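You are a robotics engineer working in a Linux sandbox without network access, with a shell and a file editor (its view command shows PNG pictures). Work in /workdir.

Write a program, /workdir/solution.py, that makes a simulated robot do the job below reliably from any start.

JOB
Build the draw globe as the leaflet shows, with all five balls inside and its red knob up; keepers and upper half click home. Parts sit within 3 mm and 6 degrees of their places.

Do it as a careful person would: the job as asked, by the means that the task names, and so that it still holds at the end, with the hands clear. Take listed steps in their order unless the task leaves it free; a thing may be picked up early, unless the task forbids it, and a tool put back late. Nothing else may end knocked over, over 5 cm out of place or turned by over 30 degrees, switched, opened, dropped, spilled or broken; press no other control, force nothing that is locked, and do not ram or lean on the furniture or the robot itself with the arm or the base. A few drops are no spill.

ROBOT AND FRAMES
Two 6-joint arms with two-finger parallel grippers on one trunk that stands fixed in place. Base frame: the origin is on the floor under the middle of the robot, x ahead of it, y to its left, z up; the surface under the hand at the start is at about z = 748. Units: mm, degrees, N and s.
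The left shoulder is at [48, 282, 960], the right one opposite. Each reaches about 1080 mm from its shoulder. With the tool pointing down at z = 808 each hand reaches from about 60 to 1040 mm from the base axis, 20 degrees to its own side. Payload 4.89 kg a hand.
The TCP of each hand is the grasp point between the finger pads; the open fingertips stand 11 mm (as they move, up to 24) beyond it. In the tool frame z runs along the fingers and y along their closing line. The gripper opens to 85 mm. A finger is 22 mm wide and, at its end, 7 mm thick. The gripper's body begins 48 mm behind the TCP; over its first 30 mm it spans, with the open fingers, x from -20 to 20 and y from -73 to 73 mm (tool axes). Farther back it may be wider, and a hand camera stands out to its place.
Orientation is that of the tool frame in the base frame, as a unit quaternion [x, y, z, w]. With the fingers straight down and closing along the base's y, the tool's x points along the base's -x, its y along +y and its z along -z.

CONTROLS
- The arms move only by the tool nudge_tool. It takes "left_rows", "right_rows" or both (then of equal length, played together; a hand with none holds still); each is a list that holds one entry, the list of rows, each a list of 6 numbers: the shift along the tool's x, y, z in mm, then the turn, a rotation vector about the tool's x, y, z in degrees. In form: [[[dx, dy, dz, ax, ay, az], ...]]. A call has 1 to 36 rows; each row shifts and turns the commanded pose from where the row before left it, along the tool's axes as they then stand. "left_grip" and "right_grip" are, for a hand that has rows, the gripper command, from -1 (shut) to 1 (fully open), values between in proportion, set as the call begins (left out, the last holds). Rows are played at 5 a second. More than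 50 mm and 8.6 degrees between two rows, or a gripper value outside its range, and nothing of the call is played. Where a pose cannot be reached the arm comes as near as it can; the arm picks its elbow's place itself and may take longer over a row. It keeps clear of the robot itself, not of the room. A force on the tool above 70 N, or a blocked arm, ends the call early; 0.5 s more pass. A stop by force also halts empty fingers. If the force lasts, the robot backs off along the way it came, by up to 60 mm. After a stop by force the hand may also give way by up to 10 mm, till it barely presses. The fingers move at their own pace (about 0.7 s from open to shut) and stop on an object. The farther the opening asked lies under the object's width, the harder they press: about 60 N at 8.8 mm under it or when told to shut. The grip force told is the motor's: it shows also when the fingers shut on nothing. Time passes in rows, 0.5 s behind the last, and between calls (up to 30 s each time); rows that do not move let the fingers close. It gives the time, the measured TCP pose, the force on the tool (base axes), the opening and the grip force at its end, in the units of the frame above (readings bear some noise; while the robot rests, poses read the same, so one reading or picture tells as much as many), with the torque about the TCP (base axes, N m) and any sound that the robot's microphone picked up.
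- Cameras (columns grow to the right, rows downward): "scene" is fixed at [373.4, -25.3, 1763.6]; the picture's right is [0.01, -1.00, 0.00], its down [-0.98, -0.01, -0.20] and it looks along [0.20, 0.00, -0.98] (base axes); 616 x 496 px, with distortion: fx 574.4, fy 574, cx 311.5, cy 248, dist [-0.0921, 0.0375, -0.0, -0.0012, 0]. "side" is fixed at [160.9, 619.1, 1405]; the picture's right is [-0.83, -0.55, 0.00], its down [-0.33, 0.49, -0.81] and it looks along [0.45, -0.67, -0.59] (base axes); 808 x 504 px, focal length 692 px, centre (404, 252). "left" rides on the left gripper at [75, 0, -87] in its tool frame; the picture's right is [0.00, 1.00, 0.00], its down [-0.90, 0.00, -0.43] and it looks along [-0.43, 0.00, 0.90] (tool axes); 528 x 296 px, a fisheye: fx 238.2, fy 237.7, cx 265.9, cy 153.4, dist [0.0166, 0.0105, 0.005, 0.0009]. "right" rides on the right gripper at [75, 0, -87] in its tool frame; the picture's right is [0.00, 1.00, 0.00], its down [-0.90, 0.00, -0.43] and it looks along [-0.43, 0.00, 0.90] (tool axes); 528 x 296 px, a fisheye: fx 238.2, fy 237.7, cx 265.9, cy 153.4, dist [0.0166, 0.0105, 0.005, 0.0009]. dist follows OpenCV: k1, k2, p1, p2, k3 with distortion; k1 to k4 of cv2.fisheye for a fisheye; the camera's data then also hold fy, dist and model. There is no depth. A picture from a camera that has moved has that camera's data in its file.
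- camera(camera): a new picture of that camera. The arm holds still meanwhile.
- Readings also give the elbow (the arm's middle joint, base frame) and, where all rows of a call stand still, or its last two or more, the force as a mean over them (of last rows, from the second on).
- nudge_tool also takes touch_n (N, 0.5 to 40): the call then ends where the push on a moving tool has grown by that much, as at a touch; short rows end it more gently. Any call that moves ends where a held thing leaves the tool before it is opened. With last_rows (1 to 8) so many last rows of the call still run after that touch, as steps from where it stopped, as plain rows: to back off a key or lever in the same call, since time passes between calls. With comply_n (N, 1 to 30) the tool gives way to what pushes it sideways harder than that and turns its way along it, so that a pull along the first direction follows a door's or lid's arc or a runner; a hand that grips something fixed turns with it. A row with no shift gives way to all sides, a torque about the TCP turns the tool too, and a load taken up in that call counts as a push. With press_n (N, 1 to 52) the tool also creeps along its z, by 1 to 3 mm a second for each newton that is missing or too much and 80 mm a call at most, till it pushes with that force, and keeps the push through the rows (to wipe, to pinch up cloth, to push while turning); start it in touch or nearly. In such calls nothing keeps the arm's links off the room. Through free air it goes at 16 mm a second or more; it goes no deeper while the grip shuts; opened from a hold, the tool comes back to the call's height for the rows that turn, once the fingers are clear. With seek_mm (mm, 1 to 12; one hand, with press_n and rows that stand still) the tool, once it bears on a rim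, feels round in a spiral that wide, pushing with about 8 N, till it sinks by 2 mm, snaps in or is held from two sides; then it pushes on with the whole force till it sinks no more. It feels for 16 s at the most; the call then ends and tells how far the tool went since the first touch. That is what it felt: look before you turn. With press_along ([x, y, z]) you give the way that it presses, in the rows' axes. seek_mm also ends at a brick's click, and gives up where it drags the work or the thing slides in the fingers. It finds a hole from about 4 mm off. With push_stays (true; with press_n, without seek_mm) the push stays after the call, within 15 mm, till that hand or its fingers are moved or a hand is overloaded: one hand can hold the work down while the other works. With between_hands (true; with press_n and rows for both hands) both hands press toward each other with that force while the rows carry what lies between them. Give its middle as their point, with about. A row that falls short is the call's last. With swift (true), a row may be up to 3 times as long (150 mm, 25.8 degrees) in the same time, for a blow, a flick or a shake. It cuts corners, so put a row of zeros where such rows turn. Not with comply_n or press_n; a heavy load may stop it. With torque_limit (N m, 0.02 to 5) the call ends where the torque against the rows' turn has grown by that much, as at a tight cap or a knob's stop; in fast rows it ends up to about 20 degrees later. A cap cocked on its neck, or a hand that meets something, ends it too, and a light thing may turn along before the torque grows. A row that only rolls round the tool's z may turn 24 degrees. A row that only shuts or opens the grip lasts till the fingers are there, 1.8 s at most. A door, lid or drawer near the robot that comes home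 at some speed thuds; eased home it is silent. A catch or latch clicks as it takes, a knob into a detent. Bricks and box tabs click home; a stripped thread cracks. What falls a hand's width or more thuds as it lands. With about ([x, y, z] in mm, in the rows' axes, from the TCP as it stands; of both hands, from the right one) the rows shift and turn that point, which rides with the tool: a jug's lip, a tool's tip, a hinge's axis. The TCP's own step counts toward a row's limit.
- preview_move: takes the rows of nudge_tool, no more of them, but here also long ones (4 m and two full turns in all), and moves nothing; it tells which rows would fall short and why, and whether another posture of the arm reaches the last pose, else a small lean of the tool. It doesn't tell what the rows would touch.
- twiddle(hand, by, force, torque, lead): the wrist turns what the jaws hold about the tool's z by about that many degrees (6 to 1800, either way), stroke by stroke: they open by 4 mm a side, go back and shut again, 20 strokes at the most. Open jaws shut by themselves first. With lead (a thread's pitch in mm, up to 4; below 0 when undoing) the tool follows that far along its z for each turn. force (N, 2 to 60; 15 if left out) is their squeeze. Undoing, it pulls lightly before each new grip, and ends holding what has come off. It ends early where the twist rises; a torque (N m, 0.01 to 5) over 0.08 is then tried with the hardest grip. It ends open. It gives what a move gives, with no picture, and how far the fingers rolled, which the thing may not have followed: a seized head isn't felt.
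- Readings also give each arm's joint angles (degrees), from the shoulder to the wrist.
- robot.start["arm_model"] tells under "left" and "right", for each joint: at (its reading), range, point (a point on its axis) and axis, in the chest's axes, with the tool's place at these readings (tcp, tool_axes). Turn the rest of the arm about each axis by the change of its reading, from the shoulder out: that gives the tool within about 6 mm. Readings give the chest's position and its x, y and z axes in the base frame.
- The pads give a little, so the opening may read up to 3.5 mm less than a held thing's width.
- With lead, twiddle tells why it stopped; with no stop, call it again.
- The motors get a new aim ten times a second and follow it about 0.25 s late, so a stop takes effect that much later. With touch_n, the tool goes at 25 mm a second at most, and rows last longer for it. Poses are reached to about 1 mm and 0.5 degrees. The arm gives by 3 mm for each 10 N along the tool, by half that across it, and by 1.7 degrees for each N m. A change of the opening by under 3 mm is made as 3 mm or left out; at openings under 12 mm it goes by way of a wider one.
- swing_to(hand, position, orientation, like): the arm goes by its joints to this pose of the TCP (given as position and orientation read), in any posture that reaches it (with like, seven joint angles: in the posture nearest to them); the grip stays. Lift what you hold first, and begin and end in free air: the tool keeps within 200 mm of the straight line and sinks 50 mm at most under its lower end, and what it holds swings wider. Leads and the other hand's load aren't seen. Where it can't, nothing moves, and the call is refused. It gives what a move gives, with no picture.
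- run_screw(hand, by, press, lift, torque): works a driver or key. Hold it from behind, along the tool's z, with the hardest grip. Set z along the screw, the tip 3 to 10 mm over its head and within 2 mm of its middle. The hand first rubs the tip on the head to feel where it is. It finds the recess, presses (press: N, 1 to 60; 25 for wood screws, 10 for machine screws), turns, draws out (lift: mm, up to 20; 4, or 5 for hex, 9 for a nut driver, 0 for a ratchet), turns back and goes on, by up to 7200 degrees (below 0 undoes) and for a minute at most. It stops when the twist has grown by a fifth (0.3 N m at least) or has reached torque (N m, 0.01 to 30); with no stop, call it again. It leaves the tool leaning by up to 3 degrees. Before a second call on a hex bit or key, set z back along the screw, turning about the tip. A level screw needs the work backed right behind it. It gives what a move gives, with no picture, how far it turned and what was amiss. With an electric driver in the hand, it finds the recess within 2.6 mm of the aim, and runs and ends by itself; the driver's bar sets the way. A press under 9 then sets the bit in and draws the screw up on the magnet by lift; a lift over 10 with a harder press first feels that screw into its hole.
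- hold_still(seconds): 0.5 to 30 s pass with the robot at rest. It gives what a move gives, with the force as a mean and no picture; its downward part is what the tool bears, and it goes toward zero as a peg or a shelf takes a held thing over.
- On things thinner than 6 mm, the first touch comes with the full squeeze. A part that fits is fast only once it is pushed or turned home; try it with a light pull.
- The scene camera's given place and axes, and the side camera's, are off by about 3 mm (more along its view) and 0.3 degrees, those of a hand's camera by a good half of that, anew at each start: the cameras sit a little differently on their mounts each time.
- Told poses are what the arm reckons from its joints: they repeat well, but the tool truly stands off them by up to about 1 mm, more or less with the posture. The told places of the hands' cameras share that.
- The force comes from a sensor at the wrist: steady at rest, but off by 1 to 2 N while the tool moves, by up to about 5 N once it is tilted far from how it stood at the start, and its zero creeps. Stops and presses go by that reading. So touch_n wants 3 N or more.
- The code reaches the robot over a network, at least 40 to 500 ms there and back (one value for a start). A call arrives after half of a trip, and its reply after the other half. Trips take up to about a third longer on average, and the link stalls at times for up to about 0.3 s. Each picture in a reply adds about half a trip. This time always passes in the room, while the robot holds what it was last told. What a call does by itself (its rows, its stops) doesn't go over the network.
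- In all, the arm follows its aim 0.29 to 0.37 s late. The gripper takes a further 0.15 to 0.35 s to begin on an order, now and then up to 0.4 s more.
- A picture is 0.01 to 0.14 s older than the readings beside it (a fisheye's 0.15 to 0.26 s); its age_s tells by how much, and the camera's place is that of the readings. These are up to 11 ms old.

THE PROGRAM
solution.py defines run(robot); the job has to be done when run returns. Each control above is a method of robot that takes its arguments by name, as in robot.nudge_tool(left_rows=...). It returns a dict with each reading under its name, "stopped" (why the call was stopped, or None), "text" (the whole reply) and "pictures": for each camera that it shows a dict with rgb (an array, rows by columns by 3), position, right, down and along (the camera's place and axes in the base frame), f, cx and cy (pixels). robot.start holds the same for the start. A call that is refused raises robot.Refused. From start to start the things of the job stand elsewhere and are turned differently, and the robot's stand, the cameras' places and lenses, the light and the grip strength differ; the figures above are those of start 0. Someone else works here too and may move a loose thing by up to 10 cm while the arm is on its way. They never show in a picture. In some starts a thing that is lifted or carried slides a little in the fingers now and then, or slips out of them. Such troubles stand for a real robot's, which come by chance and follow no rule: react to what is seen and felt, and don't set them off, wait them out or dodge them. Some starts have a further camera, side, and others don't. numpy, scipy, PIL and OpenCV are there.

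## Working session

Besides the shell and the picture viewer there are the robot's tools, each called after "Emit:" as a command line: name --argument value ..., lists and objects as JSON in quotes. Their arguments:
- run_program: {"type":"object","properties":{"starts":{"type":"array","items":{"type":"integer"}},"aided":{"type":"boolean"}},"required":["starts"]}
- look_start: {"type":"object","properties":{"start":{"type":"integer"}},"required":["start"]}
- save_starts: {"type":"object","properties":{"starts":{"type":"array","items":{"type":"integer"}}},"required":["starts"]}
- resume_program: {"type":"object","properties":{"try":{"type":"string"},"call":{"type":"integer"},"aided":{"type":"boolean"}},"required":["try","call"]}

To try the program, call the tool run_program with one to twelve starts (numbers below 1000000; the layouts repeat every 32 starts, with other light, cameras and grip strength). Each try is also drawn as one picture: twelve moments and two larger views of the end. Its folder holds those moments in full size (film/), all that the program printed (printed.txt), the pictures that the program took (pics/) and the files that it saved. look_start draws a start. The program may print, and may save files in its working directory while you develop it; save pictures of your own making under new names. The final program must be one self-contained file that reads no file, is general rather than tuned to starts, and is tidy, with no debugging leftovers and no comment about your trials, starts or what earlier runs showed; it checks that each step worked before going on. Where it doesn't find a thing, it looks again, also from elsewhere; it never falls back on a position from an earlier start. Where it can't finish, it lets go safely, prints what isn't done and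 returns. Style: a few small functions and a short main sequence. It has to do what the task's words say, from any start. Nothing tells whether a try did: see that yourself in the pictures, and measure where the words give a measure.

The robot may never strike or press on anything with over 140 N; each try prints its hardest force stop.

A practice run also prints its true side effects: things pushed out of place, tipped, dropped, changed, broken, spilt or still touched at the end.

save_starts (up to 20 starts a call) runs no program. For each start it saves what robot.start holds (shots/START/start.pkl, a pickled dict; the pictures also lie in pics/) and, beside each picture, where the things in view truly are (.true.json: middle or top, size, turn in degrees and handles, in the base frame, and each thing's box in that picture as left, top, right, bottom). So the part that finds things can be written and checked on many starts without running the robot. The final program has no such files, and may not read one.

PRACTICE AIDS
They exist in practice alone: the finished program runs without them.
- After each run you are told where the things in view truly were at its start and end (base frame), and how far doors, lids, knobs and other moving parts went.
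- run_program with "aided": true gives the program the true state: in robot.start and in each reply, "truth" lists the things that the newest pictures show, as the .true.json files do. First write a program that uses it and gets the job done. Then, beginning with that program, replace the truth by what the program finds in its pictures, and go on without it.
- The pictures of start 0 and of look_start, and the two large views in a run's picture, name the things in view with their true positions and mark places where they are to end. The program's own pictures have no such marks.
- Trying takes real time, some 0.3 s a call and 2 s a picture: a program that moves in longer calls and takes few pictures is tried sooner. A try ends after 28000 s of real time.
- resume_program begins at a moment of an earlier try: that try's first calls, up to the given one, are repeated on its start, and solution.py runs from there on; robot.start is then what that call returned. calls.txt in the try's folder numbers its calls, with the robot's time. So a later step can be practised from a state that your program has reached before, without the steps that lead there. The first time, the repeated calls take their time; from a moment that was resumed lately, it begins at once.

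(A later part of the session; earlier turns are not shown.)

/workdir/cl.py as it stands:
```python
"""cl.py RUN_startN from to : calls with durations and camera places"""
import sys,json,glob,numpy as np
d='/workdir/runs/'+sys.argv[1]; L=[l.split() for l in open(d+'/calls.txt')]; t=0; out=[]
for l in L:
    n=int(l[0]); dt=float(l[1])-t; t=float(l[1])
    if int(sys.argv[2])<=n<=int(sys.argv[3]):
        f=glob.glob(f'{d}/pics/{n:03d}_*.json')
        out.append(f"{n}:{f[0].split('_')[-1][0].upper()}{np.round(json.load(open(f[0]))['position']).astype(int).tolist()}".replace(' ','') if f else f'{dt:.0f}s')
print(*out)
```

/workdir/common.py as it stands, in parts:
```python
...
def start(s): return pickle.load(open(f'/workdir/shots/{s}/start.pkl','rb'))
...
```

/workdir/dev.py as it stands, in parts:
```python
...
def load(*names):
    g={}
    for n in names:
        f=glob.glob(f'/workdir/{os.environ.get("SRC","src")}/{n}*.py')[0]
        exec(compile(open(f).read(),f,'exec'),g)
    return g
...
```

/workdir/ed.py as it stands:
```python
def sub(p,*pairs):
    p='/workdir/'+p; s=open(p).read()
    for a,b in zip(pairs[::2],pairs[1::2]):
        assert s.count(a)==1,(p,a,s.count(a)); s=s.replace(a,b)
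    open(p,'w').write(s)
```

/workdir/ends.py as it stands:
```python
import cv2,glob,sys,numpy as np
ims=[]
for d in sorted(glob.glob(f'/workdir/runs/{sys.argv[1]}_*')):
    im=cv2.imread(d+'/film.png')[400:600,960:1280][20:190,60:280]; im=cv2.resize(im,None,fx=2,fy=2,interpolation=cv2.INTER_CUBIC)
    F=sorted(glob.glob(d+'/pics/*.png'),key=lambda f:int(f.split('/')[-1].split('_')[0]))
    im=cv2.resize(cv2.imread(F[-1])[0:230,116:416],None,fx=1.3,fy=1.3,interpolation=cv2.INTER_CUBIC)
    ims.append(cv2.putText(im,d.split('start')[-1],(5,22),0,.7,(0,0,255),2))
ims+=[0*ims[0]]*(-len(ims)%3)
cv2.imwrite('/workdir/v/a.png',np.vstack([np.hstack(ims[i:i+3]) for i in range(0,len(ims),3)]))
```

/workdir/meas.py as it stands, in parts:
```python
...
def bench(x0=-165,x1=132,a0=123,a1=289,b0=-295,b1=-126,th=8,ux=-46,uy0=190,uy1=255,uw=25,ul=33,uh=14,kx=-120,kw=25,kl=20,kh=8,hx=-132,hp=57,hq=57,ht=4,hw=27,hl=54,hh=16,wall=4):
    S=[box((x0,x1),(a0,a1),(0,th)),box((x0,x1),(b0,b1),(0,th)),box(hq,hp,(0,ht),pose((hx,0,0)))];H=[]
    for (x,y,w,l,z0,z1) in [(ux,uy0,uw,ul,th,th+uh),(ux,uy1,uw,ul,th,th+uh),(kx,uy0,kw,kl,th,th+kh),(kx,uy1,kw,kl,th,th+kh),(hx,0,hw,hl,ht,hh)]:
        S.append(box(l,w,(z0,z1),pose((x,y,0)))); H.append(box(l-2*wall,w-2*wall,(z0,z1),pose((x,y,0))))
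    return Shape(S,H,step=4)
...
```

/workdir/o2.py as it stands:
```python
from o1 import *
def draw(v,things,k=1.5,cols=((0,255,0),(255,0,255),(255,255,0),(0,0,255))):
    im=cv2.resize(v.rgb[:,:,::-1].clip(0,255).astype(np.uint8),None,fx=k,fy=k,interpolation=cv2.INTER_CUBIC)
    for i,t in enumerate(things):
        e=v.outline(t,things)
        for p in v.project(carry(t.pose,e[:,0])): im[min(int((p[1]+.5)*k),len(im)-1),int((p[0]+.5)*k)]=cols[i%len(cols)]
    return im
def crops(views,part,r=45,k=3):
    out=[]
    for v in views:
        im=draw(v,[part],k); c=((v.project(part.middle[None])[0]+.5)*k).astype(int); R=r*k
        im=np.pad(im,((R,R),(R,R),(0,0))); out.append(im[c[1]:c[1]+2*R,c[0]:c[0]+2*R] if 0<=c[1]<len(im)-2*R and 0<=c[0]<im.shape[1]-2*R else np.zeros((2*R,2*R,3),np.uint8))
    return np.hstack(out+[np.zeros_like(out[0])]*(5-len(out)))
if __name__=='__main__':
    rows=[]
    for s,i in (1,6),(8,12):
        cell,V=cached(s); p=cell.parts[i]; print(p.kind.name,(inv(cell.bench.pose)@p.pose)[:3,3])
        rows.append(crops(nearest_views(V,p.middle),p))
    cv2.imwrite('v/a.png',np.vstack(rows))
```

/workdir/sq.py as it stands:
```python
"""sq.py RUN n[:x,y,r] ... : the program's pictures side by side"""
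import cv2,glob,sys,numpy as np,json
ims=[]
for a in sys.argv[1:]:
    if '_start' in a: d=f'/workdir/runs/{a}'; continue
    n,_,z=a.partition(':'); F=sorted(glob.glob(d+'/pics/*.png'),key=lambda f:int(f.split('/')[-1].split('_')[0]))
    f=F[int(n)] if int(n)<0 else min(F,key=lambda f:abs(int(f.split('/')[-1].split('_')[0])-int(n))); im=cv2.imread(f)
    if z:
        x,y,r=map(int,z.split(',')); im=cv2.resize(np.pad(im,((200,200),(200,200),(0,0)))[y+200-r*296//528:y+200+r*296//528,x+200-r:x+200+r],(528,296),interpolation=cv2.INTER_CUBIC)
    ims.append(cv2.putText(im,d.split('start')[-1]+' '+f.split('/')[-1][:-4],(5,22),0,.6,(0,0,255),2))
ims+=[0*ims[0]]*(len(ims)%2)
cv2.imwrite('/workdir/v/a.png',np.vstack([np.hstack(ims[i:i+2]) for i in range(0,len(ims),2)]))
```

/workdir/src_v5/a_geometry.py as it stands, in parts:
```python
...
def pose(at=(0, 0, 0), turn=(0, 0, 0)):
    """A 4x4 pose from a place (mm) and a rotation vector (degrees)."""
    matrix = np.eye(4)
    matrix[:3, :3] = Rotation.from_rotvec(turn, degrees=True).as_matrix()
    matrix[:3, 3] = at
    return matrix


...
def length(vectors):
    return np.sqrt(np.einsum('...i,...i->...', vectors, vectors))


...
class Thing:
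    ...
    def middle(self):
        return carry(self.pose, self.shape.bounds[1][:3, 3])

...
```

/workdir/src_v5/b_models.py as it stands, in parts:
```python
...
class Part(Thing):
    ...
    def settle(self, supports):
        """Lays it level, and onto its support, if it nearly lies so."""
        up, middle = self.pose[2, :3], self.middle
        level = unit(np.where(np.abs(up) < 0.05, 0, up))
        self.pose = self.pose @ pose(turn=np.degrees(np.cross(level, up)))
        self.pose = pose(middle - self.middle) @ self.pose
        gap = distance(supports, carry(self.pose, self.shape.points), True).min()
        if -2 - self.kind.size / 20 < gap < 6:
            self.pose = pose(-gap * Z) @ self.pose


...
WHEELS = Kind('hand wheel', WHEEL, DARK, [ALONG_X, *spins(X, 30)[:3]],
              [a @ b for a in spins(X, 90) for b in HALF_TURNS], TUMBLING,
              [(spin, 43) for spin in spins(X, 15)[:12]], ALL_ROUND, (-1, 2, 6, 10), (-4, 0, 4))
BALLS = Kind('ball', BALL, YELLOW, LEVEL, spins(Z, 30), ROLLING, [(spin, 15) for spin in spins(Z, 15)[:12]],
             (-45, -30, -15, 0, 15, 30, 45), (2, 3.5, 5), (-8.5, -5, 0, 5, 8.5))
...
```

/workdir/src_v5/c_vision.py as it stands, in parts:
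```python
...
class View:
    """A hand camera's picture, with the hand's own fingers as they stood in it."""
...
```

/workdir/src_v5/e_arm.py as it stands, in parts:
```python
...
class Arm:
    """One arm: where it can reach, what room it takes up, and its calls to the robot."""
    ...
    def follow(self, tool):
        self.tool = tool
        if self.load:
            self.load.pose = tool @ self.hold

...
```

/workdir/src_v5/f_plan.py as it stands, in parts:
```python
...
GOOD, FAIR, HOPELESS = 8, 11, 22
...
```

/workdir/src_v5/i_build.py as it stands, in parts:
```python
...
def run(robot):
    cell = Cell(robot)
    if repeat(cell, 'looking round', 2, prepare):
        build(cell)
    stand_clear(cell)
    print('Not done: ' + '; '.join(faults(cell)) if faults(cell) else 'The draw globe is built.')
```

```bash
cd /workdir && cat > rp.py <<'EOF'
"""rp.py RUN_startN last_call : replays an unaided run's pictures through the program (moves are mocked)"""
from lv import *
run_,last=sys.argv[1],int(sys.argv[2]); quiet=int(sys.argv[3]) if len(sys.argv)>3 else 0
F=[(int(os.path.basename(f).split('_')[0]),f) for f in glob.glob(f'runs/{run_}/pics/*.json')]; F=sorted(x for x in F if x[0]>0)
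class S: i=0; n=0; w=0
def P(*a): S.n>=quiet and print(f'[{S.n}]',*a,flush=True)
def play(arm,tools,settle=2,gap=None,**o):
    arm.reading=dict(arm.reading); arm.clicked=True
    if tools: arm.follow(tools[-1])
    if gap is not None: arm.reading[arm.name+'_finger_gap']=gap or S.w
    if o.get("touch_n")==5 and len(tools)>10 and arm.load.kind not in (WHEELS,BALLS) and sys._getframe(3).f_code.co_name=='slide_in': arm.follow(pose(6*Z)@arm.tool); return False
    if o.get("touch_n")==3: arm.follow(pose(5*Z)@arm.tool); return False
    return o.get("touch_n")!=5 or len(tools)>10
def look(arm):
    S.n,f=F[S.i]; S.i+=1
    if S.n>last: raise SystemExit
    p=json.load(open(f)); p['rgb']=cv2.imread(f[:-4]+'png')[:,:,::-1]; v=View(p,arm); v.n=S.n
    d=length((v.tool-arm.tool)[:3,3])
    if d>6 or arm.name not in f: print('  astray',S.n,arm.name,f[-14:],round(d),[x.name for x in traceback.extract_stack()[-5:-1]])
    arm.follow(v.tool); VIEWS[S.n]=v; return v
import traceback; VIEWS={}
Arm.play,Arm.look=play,look
def wrap(name,after):
    f=g[name]
    def h(*a,**k): out=f(*a,**k); after(out,*a); return out
    g[name]=h
_pick=pick_up
def pick(cell,gr,views):
    S.w=gr.width; P('pick',gr.part.kind.name,round(gr.cost,1),gr.part.middle.round(),gr.part.pose[2,:3].round(2))
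    if gr.cost>=HOPELESS: pickle.dump(([(p.kind.name,p.pose,p.fitted) for p in cell.parts],cell.bench.pose),open('/tmp/hopeless.pkl','wb')); P('  near',[(p.kind.name,p.middle.round(),p.pose[2,:3].round(2)) for p in cell.parts if length(p.middle-gr.part.middle)<130])
    _pick(cell,gr,views); S.w=0
g['pick_up']=pick
wrap('likeness',lambda o,p,*a:sys._getframe(2).f_code.co_name in('confirm','relocate') and P('  like',sys._getframe(2).f_code.co_name,p.kind.name,round(o,2),p.middle.round(),p.pose[2,:3].round(2)))
wrap('choose_lift',lambda o,*a:sys._getframe(2).f_code.co_name in('fetch',) and P('  lift',round(o.cost,1)))
wrap('choose_drag',lambda o,*a:P('  drag',o))
wrap('take_stock',lambda o,cell,*a:print('stock',*[f'{p.kind.name[:3]}{p.middle.round().astype(int)}' for p in cell.parts]))
if __name__=='__main__': run(types.SimpleNamespace(start=common.start(int(run_.split('start')[1])%32)))
EOF
time timeout 570 python rp.py 050_start1069 217 2>&1 | cut -c1-420 | head -70
```

```text
stock bas[691 130 752] upp[716 -77 763] low[756 338 802] upr[580 412 807] upr[544 301 807] han[569  66 762] kee[612 105 748] kee[664 356 760] bal[581 -82 756] bal[602 -14 756] bal[ 732 -163  756] bal[520  75 748] bal[610 218 748]
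[64]   like relocate keeper 0.53 [664. 356. 760.] [ 0.   -0.08 -1.  ]
[64]   like relocate upright 1.08 [580. 412. 807.] [-0. -0.  1.]
[72]   like relocate upright 0.89 [544. 301. 807.] [0. 0. 1.]
[80]   like relocate keeper 0.47 [664. 357. 758.] [ 0. -0. -1.]
[80]   like relocate upright 0.89 [544. 301. 807.] [0. 0. 1.]
[80] pick upright 0.0 [544. 301. 807.] [0. 0. 1.]
[105]   like confirm upright 1.04 [690. 201. 805.] [ 0. -0.  1.]
[112]   like relocate upright 1.05 [581. 412. 807.] [ 0. -0.  1.]
[112] pick upright 0.0 [581. 412. 807.] [ 0. -0.  1.]
[134]   like confirm upright 0.93 [691.  55. 805.] [ 0. -0.  1.]
[141]   like relocate keeper 0.61 [663. 356. 760.] [-0.06 -0.06 -1.  ]
[141]   like relocate lower half 1.23 [757. 338. 801.] [0. 0. 1.]
[141] pick lower half 0.0 [757. 338. 801.] [0. 0. 1.]
[161]   like confirm lower half 1.26 [690. 127. 847.] [0. 0. 1.]
[168]   like relocate keeper 1.07 [612. 106. 749.] [-1.    0.   -0.05]
[168]   lift 21.5
[168]   drag (np.float64(3.865415489510256), array([  0.  , -22.47,   0.  ]))
[168] pick keeper 22 [612. 106. 749.] [-1.    0.   -0.05]
[168]   near [('base', array([690., 128., 752.]), array([ 0., -0.,  1.])), ('lower half', array([690., 127., 847.]), array([0., 0., 1.])), ('upright', array([691.,  55., 805.]), array([ 0., -0.,  1.])), ('hand wheel', array([569.,  66., 762.]), array([-0.  ,  1.  ,  0.03])), ('keeper', array([612., 106., 749.]), array([-1.  ,  0.  , -0.05])), ('ball', array([602., -14., 756.]), array([ 0., -0.,  1.])), ('ball', array
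keeper: there is no room to grasp it
[175]   like relocate keeper 1.05 [612. 105. 749.] [-1.    0.   -0.06]
[175]   lift 22
[175]   drag (np.float64(3.928641410001428), array([  0.  , -22.47,   0.  ]))
[175] pick keeper 22 [612. 105. 749.] [-1.    0.   -0.06]
[175]   near [('base', array([690., 128., 752.]), array([ 0., -0.,  1.])), ('lower half', array([690., 127., 847.]), array([0., 0., 1.])), ('upright', array([691.,  55., 805.]), array([ 0., -0.,  1.])), ('hand wheel', array([569.,  66., 762.]), array([-0.  ,  1.  ,  0.03])), ('keeper', array([612., 105., 749.]), array([-1.  ,  0.  , -0.06])), ('ball', array([602., -14., 756.]), array([ 0., -0.,  1.])), ('ball', array
keeper: there is no room to grasp it
[182]   like relocate keeper 1.07 [612. 105. 749.] [-1.    0.   -0.06]
[182]   lift 22
[182]   drag (np.float64(3.968205236591558), array([  0.  , -22.47,   0.  ]))
[182] pick keeper 22 [612. 105. 749.] [-1.    0.   -0.06]
[182]   near [('base', array([690., 128., 752.]), array([ 0., -0.,  1.])), ('lower half', array([690., 127., 847.]), array([0., 0., 1.])), ('upright', array([691.,  55., 805.]), array([ 0., -0.,  1.])), ('hand wheel', array([569.,  66., 762.]), array([-0.  ,  1.  ,  0.03])), ('keeper', array([612., 105., 749.]), array([-1.  ,  0.  , -0.06])), ('ball', array([602., -14., 756.]), array([ 0., -0.,  1.])), ('ball', array
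keeper: there is no room to grasp it
[189]   like relocate keeper 1.05 [612. 105. 749.] [-1.    0.   -0.06]
[189]   lift 22
[189]   drag (np.float64(3.929040274232544), array([  0.  , -22.47,   0.  ]))
[189] pick keeper 22 [612. 105. 749.] [-1.    0.   -0.06]
[189]   near [('base', array([690., 128., 752.]), array([ 0., -0.,  1.])), ('lower half', array([690., 127., 847.]), array([0., 0., 1.])), ('upright', array([691.,  55., 805.]), array([ 0., -0.,  1.])), ('hand wheel', array([569.,  66., 762.]), array([-0.  ,  1.  ,  0.03])), ('keeper', array([612., 105., 749.]), array([-1.  ,  0.  , -0.06])), ('ball', array([602., -14., 756.]), array([ 0., -0.,  1.])), ('ball', array
keeper: there is no room to grasp it
[196]   like relocate keeper 1.08 [612. 105. 749.] [-1.    0.   -0.06]
[196]   lift 22
[196]   drag (np.float64(3.9040674247414633), array([  0.  , -22.47,   0.  ]))
[196] pick keeper 22 [612. 105. 749.] [-1.    0.   -0.06]
[196]   near [('base', array([690., 128., 752.]), array([ 0., -0.,  1.])), ('lower half', array([690., 127., 847.]), array([0., 0., 1.])), ('upright', array([691.,  55., 805.]), array([ 0., -0.,  1.])), ('hand wheel', array([569.,  66., 762.]), array([-0.  ,  1.  ,  0.03])), ('keeper', array([612., 105., 749.]), array([-1.  ,  0.  , -0.06])), ('ball', array([602., -14., 756.]), array([ 0., -0.,  1.])), ('ball', array
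keeper: there is no room to grasp it
[203]   like relocate keeper 1.03 [612. 105. 749.] [-1.    0.   -0.06]
[203]   lift 22
[203]   drag (np.float64(3.9005022908725584), array([  0.  , -22.47,   0.  ]))
[203] pick keeper 22 [612. 105. 749.] [-1.    0.   -0.06]
[203]   near [('base', array([690., 128., 752.]), array([ 0., -0.,  1.])), ('lower half', array([690., 127., 847.]), array([0., 0., 1.])), ('upright', array([691.,  55., 805.]), array([ 0., -0.,  1.])), ('hand wheel', array([569.,  66., 762.]), array([-0.  ,  1.  ,  0.03])), ('keeper', array([612., 105., 749.]), array([-1.  ,  0.  , -0.06])), ('ball', array([602., -14., 756.]), array([ 0., -0.,  1.])), ('ball', array
keeper: there is no room to grasp it
[210]   like relocate keeper 1.01 [612. 105. 748.] [-1.  0. -0.]
[210]   lift 7.4
[210] pick keeper 7.8 [612. 105. 748.] [-1.  0. -0.]
real	3m50.414s
user	3m50.560s
sys	0m1.911s
```

```bash
cd /workdir; python cl.py 050_start1065 300 410 | tr ' ' '\n' | grep : | tr '\n' ' '; echo; echo; python cl.py 050_start1068 280 400 | tr ' ' '\n' | grep : | tr '\n' ' '
```

```text
300:R[589,-170,950] 303:R[589,-137,950] 309:R[555,126,1067] 312:R[554,-68,1068] 317:L[591,-17,1002] 326:L[556,-68,1066] 328:L[555,127,1066] 331:L[591,-18,1002] 339:L[557,-68,1066] 342:L[557,126,1066] 345:L[503,56,991] 355:L[556,-69,1067] 357:L[557,126,1066] 362:R[606,26,1068] 364:R[486,-76,1068] 366:R[607,-179,1069] 368:R[555,127,1067] 370:R[555,-69,1068] 376:L[590,-20,1002] 384:L[556,-68,1066] 386:L[555,126,1066] 389:L[448,-98,967] 391:L[354,6,966] 393:L[476,107,968] 396:L[458,74,893] 400:L[458,75,858] 403:L[531,65,1008] 409:L[388,-98,963] 

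281:R[793,-62,869] 285:R[646,-124,1008] 288:R[646,-174,960] 292:R[645,-141,960] 298:R[602,127,1068] 300:R[603,-68,1068] 306:L[641,-18,1001] 314:L[605,-69,1066] 316:L[606,126,1067] 320:L[640,-18,1002] 328:L[605,-69,1066] 330:L[604,126,1066] 334:L[552,55,991] 344:L[604,-69,1066] 346:L[604,125,1066] 351:R[656,26,1068] 353:R[535,-76,1068] 355:R[657,-178,1068] 357:R[601,127,1068] 359:R[603,-68,1067] 365:L[641,-21,1002] 373:L[605,-70,1067] 375:L[606,125,1067] 378:L[751,-44,964] 380:L[621,86,990] 382:L[752,159,964] 385:L[789,114,890] 389:L[789,113,855] 392:L[563,49,1008] 
```

```bash
cd /workdir && python sq.py 050_start1065 326 328 050_start1068 314 316; grep -n "def edge_share" -A16 src/c_vision.py | cut -d- -f2-; grep -n "def read_roll" -A14 src/*.py | cut -d- -f3-
```

```text
210:def edge_share(group, views, others=(), unseen=0.0):
    """How much of the things' outlines the pictures bear out; `unseen` where they show none."""
    weights = [np.full(10, unseen)]
    for thing, view in itertools.product(group, views):
        edges = view.outline(thing, others)
        if len(edges):
            spots, normals = view.edge_normals(inv(view.camera) @ thing.pose, edges)
            weights.append(view.suited_to(thing).nearest_edges(spots, normals, 0.8)[1])
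    return np.concatenate(weights).mean()


def scan(thing, poses, views, others):
    """Puts the thing in that one of the poses which the pictures' edges bear out best."""
    thing.pose = max(poses, key=lambda where: edge_share([Thing(thing.shape, where)], views, others))


def colour_at(points, colour, views, things):
src/c_vision.py:260:def read_roll(wheel, views):
    """Turns the wheel about its axis to match its square insert, trusting near, head-on views most."""
    grid = np.stack(np.meshgrid(*2 * [np.arange(-12, 12.1, 0.4)]), -1)
    total = 0
    for view in views:
        eye = carry(inv(wheel.pose), view.camera[:3, 3])
        face = carry(wheel.pose, np.insert(grid, 0, 8.4 * np.sign(eye[0]), -1))
        face = cv2.remap(view.rgb[..., 0], view.project(face).astype(np.float32), None, cv2.INTER_CUBIC)
        down, across = np.gradient(face)
        slopes = (across + 1j * down)[(length(grid) > 5.5) & (length(grid) < 12)] + 1e-9
        total += (eye[0] / (eye @ eye)) ** 4 * (slopes ** 4 / np.abs(slopes) ** 2).sum() / (np.abs(slopes) ** 2).sum()
    wheel.pose = wheel.pose @ turned(X, np.degrees(np.angle(total)) / 4)
```

View /workdir/v/a.png

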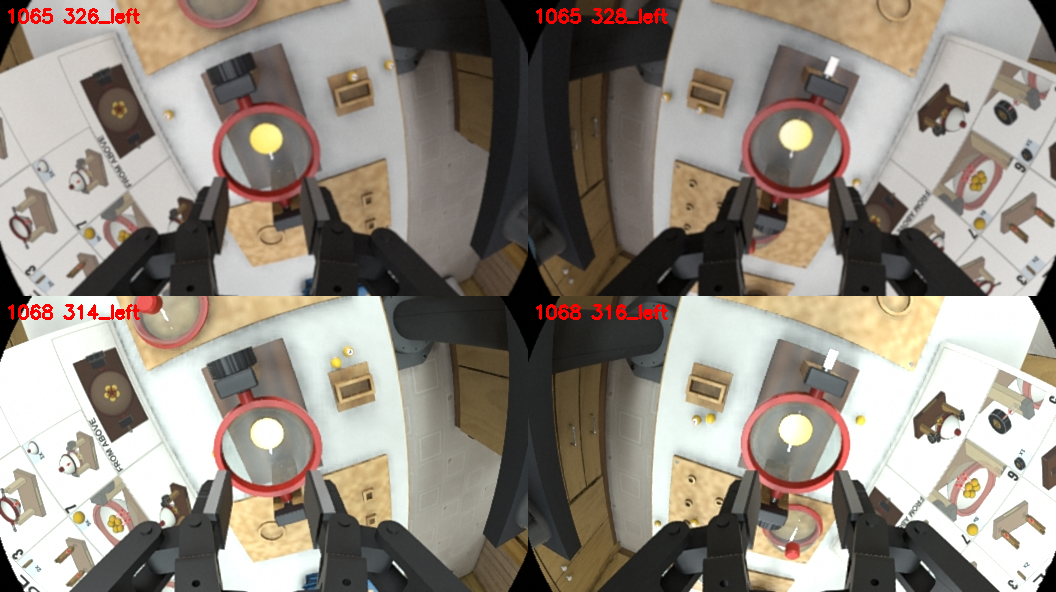

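```bash
cd /workdir && cat runs/0{2,3,4}*/log.txt 2>/dev/null | grep -E 'there (True|False) keeper' | grep -oE 'tilt [0-9]+/[-0-9.A-Za-z]+' | sort | uniq -c | sort -k1,1nr | head -40 | tr '\n' ';'; echo; cat runs/0{2,3,4}*/log.txt | grep -E 'like relocate keeper' | grep -oE 'tilt [0-9]+/[-0-9.A-Za-z]+' | awk -F'[ /]' '{a=$2%90; if(a>45)a=90-a; if(a>=2&&a<=9) print $2"/"$3}' | sort | uniq -c | tr '\n' ';'
```

```text
    253 tilt 90/90;     10 tilt 93/90;      6 tilt 180/180;      5 tilt 94/90;      4 tilt 90/88;      3 tilt 4/0;      2 tilt 0/0;      2 tilt 101/99;      2 tilt 177/180;      2 tilt 86/90;      1 tilt 176/180;      1 tilt 29/30;      1 tilt 87/90;      1 tilt 95/90;      1 tilt 99/99;
      1 172/90;      1 174/90;      1 176/180;      1 3/0;      1 4/0;      1 4/168;      1 4/88;      1 8/180;      1 87/90;     13 93/90;      7 94/90;      1 95/90;
```

```bash
cd /workdir && python - <<'EOF'
from ed import sub
sub('src/b_models.py',"np.abs(up) < 0.05, 0, up","np.abs(up) < max(0.05, 2 / self.kind.size), 0, up")
EOF
./build.sh; diff solution.py final_v5.py; awk 'length>120' solution.py; python -m pyflakes solution.py 2>&1 | head; python -c "
import solution as s; print([(k.name,round(max(.05,2/k.size),3)) for k in s.PLACES])"; cp solution.py final_v6.py; rm -rf src_v6; cp -r src src_v6; timeout 500 python rp.py 050_start1069 168 160 2>&1 | cut -c1-200 | tail -5
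```

```text
1885 solution.py
356c356
<         level = unit(np.where(np.abs(up) < max(0.05, 2 / self.kind.size), 0, up))
---
>         level = unit(np.where(np.abs(up) < 0.05, 0, up))
python3.13: No module named pyflakes
[('upright', 0.05), ('lower half', 0.05), ('keeper', np.float64(0.093)), ('hand wheel', np.float64(0.063)), ('ball', np.float64(0.154)), ('upper half', 0.05)]
stock bas[691 130 752] upp[716 -77 763] low[756 338 802] upr[580 412 807] upr[544 301 807] han[569  66 762] kee[612 105 748] kee[664 356 760] bal[581 -82 756] bal[602 -14 756] bal[ 732 -163  756] bal[
[161]   like confirm lower half 1.26 [690. 127. 847.] [0. 0. 1.]
[168]   like relocate keeper 1.03 [612. 106. 748.] [-1.  0. -0.]
[168]   lift 7.4
[168] pick keeper 7.8 [612. 106. 748.] [-1.  0. -0.]
```

Emit:
run_program --starts '[1071,1072,1073,1074,1075,1076,1077,1078,1079]'

```text
start 1071: the program ran to its end; ended at 1186 s after 455 calls; force stops 0; side effects: none; picture: runs/051_start1071/film.png
truly, at the start (base frame, mm): draw globe base middle [640.0, 80.0, 752.0], turned -90.0 degrees; forked upright middle [546.0, 390.0, 799.0], turned 145.0 degrees; forked upright middle [475.0, 151.0, 799.0], turned 78.0 degrees; lower globe half middle [640.0, 278.0, 780.0], turned 11.0 degrees; number ball middle [502.0, 231.0, 755.0], turned -7.0 degrees; number ball middle [547.0, 41.0, 747.0], turned 94.0 degrees; number ball middle [515.0, -247.0, 747.0], turned 67.0 degrees; number ball middle [492.0, -150.0, 755.0], turned -25.0 degrees; number ball middle [719.0, -19.0, 747.0], turned 109.0 degrees; hand wheel middle [742.0, 46.0, 761.0], turned 99.0 degrees; axle keeper middle [462.0, 345.0, 748.0], turned 171.0 degrees; axle keeper middle [716.0, 392.0, 748.0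], turned 56.0 degrees; upper globe half middle [664.0, -139.0, 785.0], turned 110.0 degrees; batter funnel middle [705.0, -365.0, 800.0], turned -90.0 degrees; drip catcher middle [580.0, -330.0, 761.0], turned -90.0 degrees; thumb nut middle [510.0, -330.0, 756.0], turned -90.0 degrees
truly, at the end (base frame, mm): draw globe base middle [640.0, 80.0, 752.0], turned -90.0 degrees; forked upright middle [640.0, 7.0, 805.0], turned 90.0 degrees; forked upright middle [641.0, 153.0, 805.0], turned 90.0 degrees; lower globe half middle [641.0, 81.0, 825.0], turned -90.0 degrees; number ball middle [625.0, 85.0, 815.0], turned -123.0 degrees; number ball middle [649.0, 70.0, 813.0], turned 62.0 degrees; number ball middle [634.0, 68.0, 814.0], turned 81.0 degrees; number ball middle [640.0, 81.0, 813.0], turned -21.0 degrees; number ball middle [654.0, 85.0, 813.0], turned -54.0 degrees; hand wheel middle [640.0, -11.0, 850.0], turned 90.0 degrees; axle keeper middle [640.0, 7.0, 867.0], turned 91.0 degrees; axle keeper middle [641.0, 153.0, 867.0], turned 90.0 degrees; upper globe half middle [640.0, 81.0, 887.0], turned 139.0 degrees; folded blue t-shirt middle [606.0, 558.0, 791.0], turned -90.0 degrees; bridge bar middle [510.0, -575.0, 754.0], turned -90.0 degrees; folded blue t-shirt middle [608.0, 565.0, 771.0], turned -89.0 degrees
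The draw globe is built.

start 1072: the program ran to its end; ended at 1293 s after 526 calls; force stops 0; side effects: none; picture: runs/051_start1072/film.png
truly, at the start (base frame, mm): draw globe base middle [667.0, -26.0, 752.0], turned -90.0 degrees; forked upright middle [839.0, -108.0, 799.0], turned -167.0 degrees; forked upright middle [871.0, 52.0, 799.0], turned 92.0 degrees; lower globe half middle [645.0, -238.0, 779.0], turned 90.0 degrees; number ball middle [814.0, 288.0, 747.0], turned -82.0 degrees; number ball middle [758.0, 45.0, 747.0], turned 71.0 degrees; number ball middle [826.0, 32.0, 747.0], turned 51.0 degrees; number ball middle [912.0, -75.0, 747.0], turned -165.0 degrees; number ball middle [590.0, 275.0, 747.0], turned -38.0 degrees; hand wheel middle [898.0, 2.0, 761.0], turned -145.0 degrees; axle keeper middle [782.0, 1.0, 748.0], turned -45.0 degrees; axle keeper middle [784.0, -60.0, 748.0], turned 22.0 degrees; upper globe half middle [685.0, 202.0, 785.0], turned 1.0 degrees; draw globe leaflet middle [461.0, 6.0, 873.0], turned 90.0 degrees; batter funnel middle [645.0, 415.0, 800.0], turned 90.0 degrees; folded blue t-shirt middle [744.0, -508.0, 791.0], turned 90.0 degrees
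truly, at the end (base frame, mm): draw globe base middle [668.0, -28.0, 752.0], turned -90.0 degrees; forked upright middle [668.0, 45.0, 805.0], turned 90.0 degrees; forked upright middle [668.0, -101.0, 805.0], turned 90.0 degrees; lower globe half middle [668.0, -28.0, 825.0], turned 90.0 degrees; number ball middle [679.0, -34.0, 813.0], turned 166.0 degrees; number ball middle [661.0, -17.0, 813.0], turned -47.0 degrees; number ball middle [676.0, -19.0, 813.0], turned 24.0 degrees; number ball middle [666.0, -42.0, 813.0], turned -137.0 degrees; number ball middle [655.0, -31.0, 813.0], turned -65.0 degrees; hand wheel middle [668.0, -120.0, 850.0], turned -90.0 degrees; axle keeper middle [668.0, 45.0, 867.0], turned -90.0 degrees; axle keeper middle [668.0, -101.0, 867.0], turned -91.0 degrees; upper globe half middle [668.0, -28.0, 888.0], turned -23.0 degrees; batter dispenser leaflet middle [459.0, 625.0, 873.0], turned 90.0 degrees; batter funnel middle [645.0, 415.0, 800.0], turned 90.0 degrees; square post middle [620.0, 795.0, 829.0], turned 90.0 degrees
seating the wheel: it is not seen in its place
seating the wheel: it is not seen in its place
The draw globe is built.

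start 1073: the program ran to its end; ended at 1156 s after 473 calls; force stops 0; side effects: none; picture: runs/051_start1073/film.png
truly, at the start (base frame, mm): draw globe base middle [668.0, -7.0, 752.0], turned 173.0 degrees; forked upright middle [526.0, 36.0, 756.0], turned 90.0 degrees; forked upright middle [484.0, -91.0, 799.0], turned 86.0 degrees; lower globe half middle [705.0, 188.0, 779.0], turned -90.0 degrees; number ball middle [570.0, -203.0, 762.0], turned -6.0 degrees; number ball middle [528.0, -369.0, 747.0], turned -36.0 degrees; number ball middle [515.0, -230.0, 762.0], turned -14.0 degrees; number ball middle [541.0, 196.0, 755.0], turned 5.0 degrees; number ball middle [439.0, -195.0, 747.0], turned -10.0 degrees; hand wheel middle [480.0, 51.0, 748.0], turned 89.0 degrees; axle keeper middle [461.0, 221.0, 748.0], turned 33.0 degrees; axle keeper middle [618.0, 101.0, 755.0], turned -90.0 degrees; upper globe half middle [660.0, -256.0, 785.0], turned 75.0 degrees; drip catcher middle [580.0, -430.0, 761.0], turned -90.0 degrees; thumb nut middle [510.0, -430.0, 756.0], turned -90.0 degrees; batter funnel middle [705.0, -465.0, 800.0], turned -90.0 degrees
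truly, at the end (base frame, mm): draw globe base middle [668.0, -7.0, 752.0], turned 173.0 degrees; forked upright middle [596.0, 1.0, 805.0], turned 173.0 degrees; forked upright middle [741.0, -15.0, 805.0], turned 173.0 degrees; lower globe half middle [669.0, -7.0, 825.0], turned 173.0 degrees; number ball middle [663.0, 5.0, 813.0], turned -75.0 degrees; number ball middle [668.0, -7.0, 820.0], turned 122.0 degrees; number ball middle [680.0, -1.0, 813.0], turned -22.0 degrees; number ball middle [675.0, -19.0, 813.0], turned -87.0 degrees; number ball middle [660.0, -18.0, 813.0], turned -54.0 degrees; hand wheel middle [578.0, 3.0, 850.0], turned 173.0 degrees; axle keeper middle [596.0, 1.0, 867.0], turned 172.0 degrees; axle keeper middle [741.0, -15.0, 867.0], turned 173.0 degrees; upper globe half middle [669.0, -7.0, 888.0], turned 94.0 degrees; thumb nut middle [510.0, -505.0, 756.0], turned -90.0 degrees; folded blue t-shirt middle [606.0, 458.0, 791.0], turned -90.0 degrees; bridge bar middle [510.0, -675.0, 754.0], turned -90.0 degrees
The draw globe is built.

start 1074: the program ran to its end; ended at 1100 s after 447 calls; force stops 0; side effects: none; picture: runs/051_start1074/film.png
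truly, at the start (base frame, mm): draw globe base middle [604.0, -50.0, 752.0], turned -2.0 degrees; forked upright middle [438.0, 176.0, 807.0], turned 70.0 degrees; forked upright middle [489.0, 162.0, 807.0], turned -18.0 degrees; lower globe half middle [713.0, 267.0, 779.0], turned 179.0 degrees; number ball middle [465.0, -354.0, 747.0], turned -28.0 degrees; number ball middle [677.0, -138.0, 747.0], turned 48.0 degrees; number ball middle [423.0, -123.0, 747.0], turned 70.0 degrees; number ball middle [464.0, -73.0, 747.0], turned -122.0 degrees; number ball middle [693.0, 38.0, 747.0], turned -101.0 degrees; hand wheel middle [499.0, -359.0, 761.0], turned -121.0 degrees; axle keeper middle [444.0, 54.0, 748.0], turned 15.0 degrees; axle keeper middle [702.0, 83.0, 748.0], turned 146.0 degrees; upper globe half middle [609.0, -267.0, 785.0], turned 157.0 degrees; batter funnel middle [655.0, -465.0, 800.0], turned -90.0 degrees; drip catcher middle [530.0, -430.0, 761.0], turned -90.0 degrees; thumb nut middle [460.0, -430.0, 756.0], turned -90.0 degrees
truly, at the end (base frame, mm): draw globe base middle [604.0, -51.0, 752.0], turned -2.0 degrees; forked upright middle [677.0, -53.0, 805.0], turned -2.0 degrees; forked upright middle [531.0, -48.0, 805.0], turned 178.0 degrees; lower globe half middle [604.0, -51.0, 825.0], turned 178.0 degrees; number ball middle [604.0, -54.0, 813.0], turned 66.0 degrees; number ball middle [602.0, -38.0, 813.0], turned -18.0 degrees; number ball middle [612.0, -67.0, 816.0], turned 48.0 degrees; number ball middle [615.0, -45.0, 813.0], turned -143.0 degrees; number ball middle [591.0, -48.0, 813.0], turned -57.0 degrees; hand wheel middle [696.0, -54.0, 850.0], turned 178.0 degrees; axle keeper middle [531.0, -48.0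, 867.0], turned -2.0 degrees; axle keeper middle [677.0, -53.0, 867.0], turned 178.0 degrees; upper globe half middle [604.0, -50.0, 888.0], turned 145.0 degrees; folded blue t-shirt middle [556.0, 458.0, 791.0], turned -90.0 degrees; batter funnel middle [655.0, -465.0, 800.0], turned -90.0 degrees; folded blue t-shirt middle [558.0, 465.0, 771.0], turned -89.0 degrees
The draw globe is built.

start 1075: the program ran to its end; ended at 1327 s after 478 calls; force stops 0; side effects: none; picture: runs/051_start1075/film.png
truly, at the start (base frame, mm): draw globe base middle [697.0, 27.0, 752.0], turned -92.0 degrees; forked upright middle [593.0, 349.0, 799.0], turned -95.0 degrees; forked upright middle [507.0, 182.0, 799.0], turned -179.0 degrees; lower globe half middle [755.0, 238.0, 779.0], turned -90.0 degrees; number ball middle [671.0, 147.0, 747.0], turned -23.0 degrees; number ball middle [806.0, -238.0, 755.0], turned 175.0 degrees; number ball middle [567.0, 3.0, 751.0], turned -89.0 degrees; number ball middle [787.0, 93.0, 747.0], turned 174.0 degrees; number ball middle [493.0, -153.0, 747.0], turned -123.0 degrees; hand wheel middle [543.0, 124.0, 761.0], turned 111.0 degrees; axle keeper middle [604.0, 158.0, 756.0], turned -79.0 degrees; axle keeper middle [603.0, 117.0, 748.0], turned 60.0 degrees; upper globe half middle [704.0, -179.0, 785.0], turned -90.0 degrees; folded blue t-shirt middle [656.0, 508.0, 791.0], turned -90.0 degrees; folded blue t-shirt middle [658.0, 515.0, 771.0], turned -89.0 degrees; folded blue t-shirt middle [646.0, 509.0, 750.0], turned -91.0 degrees
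truly, at the end (base frame, mm): draw globe base middle [697.0, 27.0, 752.0], turned -92.0 degrees; forked upright middle [695.0, -46.0, 805.0], turned -92.0 degrees; forked upright middle [700.0, 100.0, 805.0], turned -92.0 degrees; lower globe half middle [697.0, 27.0, 825.0], turned -92.0 degrees; number ball middle [702.0, 15.0, 813.0], turned 59.0 degrees; number ball middle [700.0, 40.0, 813.0], turned -170.0 degrees; number ball middle [687.0, 33.0, 813.0], turned 56.0 degrees; number ball middle [710.0, 28.0, 813.0], turned -127.0 degrees; number ball middle [687.0, 18.0, 813.0], turned 6.0 degrees; hand wheel middle [694.0, -65.0, 850.0], turned 88.0 degrees; axle keeper middle [700.0, 100.0, 867.0], turned -92.0 degrees; axle keeper middle [695.0, -46.0, 867.0], turned 88.0 degrees; upper globe half middle [698.0, 27.0, 888.0], turned -108.0 degrees; folded blue t-shirt middle [656.0, 508.0, 791.0], turned -90.0 degrees; bridge bar middle [560.0, -625.0, 754.0], turned -90.0 degrees; thumb nut middle [560.0, -455.0, 756.0], turned -90.0 degrees
The draw globe is built.

start 1076: the program ran to its end; ended at 1421 s after 533 calls; force stops 0; side effects: none; picture: runs/051_start1076/film.png
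truly, at the start (base frame, mm): draw globe base middle [690.0, 30.0, 752.0], turned -90.0 degrees; forked upright middle [808.0, -14.0, 799.0], turned -77.0 degrees; forked upright middle [507.0, -58.0, 799.0], turned 63.0 degrees; lower globe half middle [755.0, 238.0, 779.0], turned -90.0 degrees; number ball middle [539.0, -295.0, 747.0], turned -2.0 degrees; number ball middle [614.0, -277.0, 747.0], turned -149.0 degrees; number ball middle [576.0, -304.0, 747.0], turned -7.0 degrees; number ball middle [794.0, -83.0, 747.0], turned -110.0 degrees; number ball middle [707.0, -87.0, 747.0], turned -161.0 degrees; hand wheel middle [530.0, -11.0, 761.0], turned -108.0 degrees; axle keeper middle [531.0, 352.0, 748.0], turned 135.0 degrees; axle keeper middle [582.0, -54.0, 748.0], turned 167.0 degrees; upper globe half middle [713.0, -181.0, 785.0], turned -84.0 degrees; thumb nut middle [560.0, -380.0, 756.0], turned -90.0 degrees; drip catcher middle [630.0, -380.0, 761.0], turned -90.0 degrees; batter funnel middle [755.0, -415.0, 800.0], turned -90.0 degrees
truly, at the end (base frame, mm): draw globe base middle [689.0, 30.0, 752.0], turned -90.0 degrees; forked upright middle [690.0, -43.0, 805.0], turned -90.0 degrees; forked upright middle [689.0, 103.0, 805.0], turned 90.0 degrees; lower globe half middle [690.0, 30.0, 825.0], turned -90.0 degrees; number ball middle [688.0, 43.0, 813.0], turned 130.0 degrees; number ball middle [686.0, 18.0, 813.0], turned 176.0 degrees; number ball middle [701.0, 22.0, 813.0], turned 80.0 degrees; number ball middle [702.0, 37.0, 813.0], turned 139.0 degrees; number ball middle [678.0, 31.0, 813.0], turned 160.0 degrees; hand wheel middle [690.0, -61.0, 850.0], turned -90.0 degrees; axle keeper middle [690.0, -43.0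, 867.0], turned 90.0 degrees; axle keeper middle [689.0, 103.0, 867.0], turned -90.0 degrees; upper globe half middle [690.0, 30.0, 888.0], turned -106.0 degrees; folded blue t-shirt middle [656.0, 508.0, 791.0], turned -90.0 degrees; bridge bar middle [560.0, -625.0, 754.0], turned -90.0 degrees; thumb nut middle [560.0, -455.0, 756.0], turned -90.0 degrees
hand wheel: it is not where it was
The draw globe is built.

start 1077: the program ran to its end; ended at 1456 s after 590 calls; force stops 0; side effects: none; picture: runs/051_start1077/film.png
truly, at the start (base frame, mm): draw globe base middle [690.0, -20.0, 752.0], turned -90.0 degrees; forked upright middle [791.0, 36.0, 799.0], turned 37.0 degrees; forked upright middle [582.0, -109.0, 799.0], turned -2.0 degrees; lower globe half middle [755.0, 188.0, 779.0], turned -90.0 degrees; number ball middle [735.0, -171.0, 755.0], turned 27.0 degrees; number ball middle [551.0, 3.0, 751.0], turned 163.0 degrees; number ball middle [809.0, -84.0, 747.0], turned -149.0 degrees; number ball middle [786.0, -173.0, 755.0], turned 116.0 degrees; number ball middle [608.0, -347.0, 747.0], turned 64.0 degrees; hand wheel middle [495.0, -70.0, 748.0], turned -139.0 degrees; axle keeper middle [529.0, 69.0, 748.0], turned -167.0 degrees; axle keeper middle [542.0, 194.0, 756.0], turned 96.0 degrees; upper globe half middle [773.0, -295.0, 785.0], turned 88.0 degrees; drip catcher middle [630.0, -430.0, 761.0], turned -90.0 degrees; thumb nut middle [560.0, -430.0, 756.0], turned -90.0 degrees; batter funnel middle [755.0, -465.0, 800.0], turned -90.0 degrees
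truly, at the end (base frame, mm): draw globe base middle [690.0, -20.0, 752.0], turned -90.0 degrees; forked upright middle [690.0, 53.0, 805.0], turned 90.0 degrees; forked upright middle [690.0, -93.0, 805.0], turned -90.0 degrees; lower globe half middle [690.0, -19.0, 825.0], turned -90.0 degrees; number ball middle [676.0, -30.0, 816.0], turned -144.0 degrees; number ball middle [696.0, -7.0, 813.0], turned -26.0 degrees; number ball middle [691.0, -32.0, 813.0], turned 174.0 degrees; number ball middle [686.0, -18.0, 813.0], turned 86.0 degrees; number ball middle [702.0, -21.0, 813.0], turned -146.0 degrees; hand wheel middle [690.0, -111.0, 850.0], turned 90.0 degrees; axle keeper middle [690.0, 53.0, 867.0], turned 90.0 degrees; axle keeper middle [690.0, -93.0, 867.0], turned 91.0 degrees; upper globe half middle [691.0, -19.0, 888.0], turned 67.0 degrees; thumb nut middle [560.0, -505.0, 756.0], turned -90.0 degrees; folded blue t-shirt middle [656.0, 458.0, 791.0], turned -90.0 degrees; thumb nut middle [560.0, -430.0, 756.0], turned -90.0 degrees
hand wheel: it does not go in
hand wheel: it does not go in
The draw globe is built.

start 1078: the program ran to its end; ended at 1181 s after 416 calls; force stops 0; side effects: none; picture: runs/051_start1078/film.png
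truly, at the start (base frame, mm): draw globe base middle [690.0, 80.0, 752.0], turned -90.0 degrees; forked upright middle [562.0, 408.0, 799.0], turned 40.0 degrees; forked upright middle [604.0, 161.0, 799.0], turned 55.0 degrees; lower globe half middle [755.0, 288.0, 779.0], turned -90.0 degrees; number ball middle [528.0, 23.0, 747.0], turned -72.0 degrees; number ball middle [667.0, -91.0, 755.0], turned 97.0 degrees; number ball middle [514.0, -143.0, 747.0], turned -163.0 degrees; number ball middle [794.0, 70.0, 747.0], turned -144.0 degrees; number ball middle [621.0, -75.0, 755.0], turned 144.0 degrees; hand wheel middle [526.0, -22.0, 761.0], turned -15.0 degrees; axle keeper middle [521.0, 184.0, 748.0], turned -17.0 degrees; axle keeper middle [591.0, 244.0, 756.0], turned -152.0 degrees; upper globe half middle [760.0, -145.0, 785.0], turned -90.0 degrees; drip catcher middle [630.0, -330.0, 761.0], turned -90.0 degrees; thumb nut middle [560.0, -330.0, 756.0], turned -90.0 degrees; batter funnel middle [755.0, -365.0, 800.0], turned -90.0 degrees
truly, at the end (base frame, mm): draw globe base middle [690.0, 80.0, 752.0], turned -90.0 degrees; forked upright middle [690.0, 7.0, 805.0], turned 90.0 degrees; forked upright middle [690.0, 153.0, 805.0], turned 90.0 degrees; lower globe half middle [690.0, 81.0, 825.0], turned -90.0 degrees; number ball middle [693.0, 68.0, 813.0], turned 33.0 degrees; number ball middle [700.0, 81.0, 813.0], turned 110.0 degrees; number ball middle [679.0, 73.0, 813.0], turned -170.0 degrees; number ball middle [692.0, 94.0, 813.0], turned -177.0 degrees; number ball middle [678.0, 88.0, 813.0], turned -3.0 degrees; hand wheel middle [690.0, -10.0, 850.0], turned 90.0 degrees; axle keeper middle [690.0, 7.0, 867.0],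 turned -89.0 degrees; axle keeper middle [690.0, 153.0, 867.0], turned 90.0 degrees; upper globe half middle [689.0, 81.0, 888.0], turned -72.0 degrees; folded blue t-shirt middle [656.0, 558.0, 791.0], turned -90.0 degrees; bridge bar middle [560.0, -575.0, 754.0], turned -90.0 degrees; folded blue t-shirt middle [658.0, 565.0, 771.0], turned -89.0 degrees
The draw globe is built.

start 1079: the program ran to its end; ended at 1075 s after 436 calls; force stops 0; side effects: none; picture: runs/051_start1079/film.png
truly, at the start (base frame, mm): draw globe base middle [690.0, 80.0, 752.0], turned -90.0 degrees; forked upright middle [662.0, 367.0, 807.0], turned -166.0 degrees; forked upright middle [785.0, 144.0, 799.0], turned -28.0 degrees; lower globe half middle [755.0, 288.0, 779.0], turned -90.0 degrees; number ball middle [500.0, -212.0, 747.0], turned -21.0 degrees; number ball middle [592.0, -180.0, 755.0], turned -1.0 degrees; number ball middle [541.0, 119.0, 747.0], turned 42.0 degrees; number ball middle [788.0, -227.0, 747.0], turned 35.0 degrees; number ball middle [789.0, -26.0, 747.0], turned 162.0 degrees; hand wheel middle [592.0, 154.0, 761.0], turned 177.0 degrees; axle keeper middle [607.0, 301.0, 756.0], turned 29.0 degrees; axle keeper middle [575.0, 3.0, 748.0], turned 157.0 degrees; upper globe half middle [709.0, -131.0, 785.0], turned -82.0 degrees; thumb nut middle [560.0, -330.0, 756.0], turned -90.0 degrees; folded blue t-shirt middle [656.0, 558.0, 791.0], turned -90.0 degrees; drip catcher middle [630.0, -330.0, 761.0], turned -90.0 degrees
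truly, at the end (base frame, mm): draw globe base middle [690.0, 80.0, 752.0], turned -90.0 degrees; forked upright middle [691.0, 7.0, 805.0], turned -90.0 degrees; forked upright middle [690.0, 153.0, 805.0], turned -90.0 degrees; lower globe half middle [691.0, 79.0, 825.0], turned -90.0 degrees; number ball middle [694.0, 92.0, 813.0], turned 105.0 degrees; number ball middle [682.0, 71.0, 813.0], turned 42.0 degrees; number ball middle [681.0, 86.0, 813.0], turned -19.0 degrees; number ball middle [697.0, 68.0, 813.0], turned -142.0 degrees; number ball middle [704.0, 81.0, 813.0], turned 172.0 degrees; hand wheel middle [691.0, -11.0, 850.0], turned 90.0 degrees; axle keeper middle [690.0, 153.0, 867.0], turned -91.0 degrees; axle keeper middle [691.0, 7.0, 867.0], turned -90.0 degrees; upper globe half middle [690.0, 79.0, 888.0], turned -77.0 degrees; folded blue t-shirt middle [656.0, 558.0, 791.0], turned -90.0 degrees; bridge bar middle [560.0, -575.0, 754.0], turned -90.0 degrees; folded blue t-shirt middle [658.0, 565.0, 771.0], turned -89.0 degrees
The draw globe is built.
```

```bash
cd /workdir && cmp solution.py final_v6.py && python ends.py 051
```

```text
(no output)
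```

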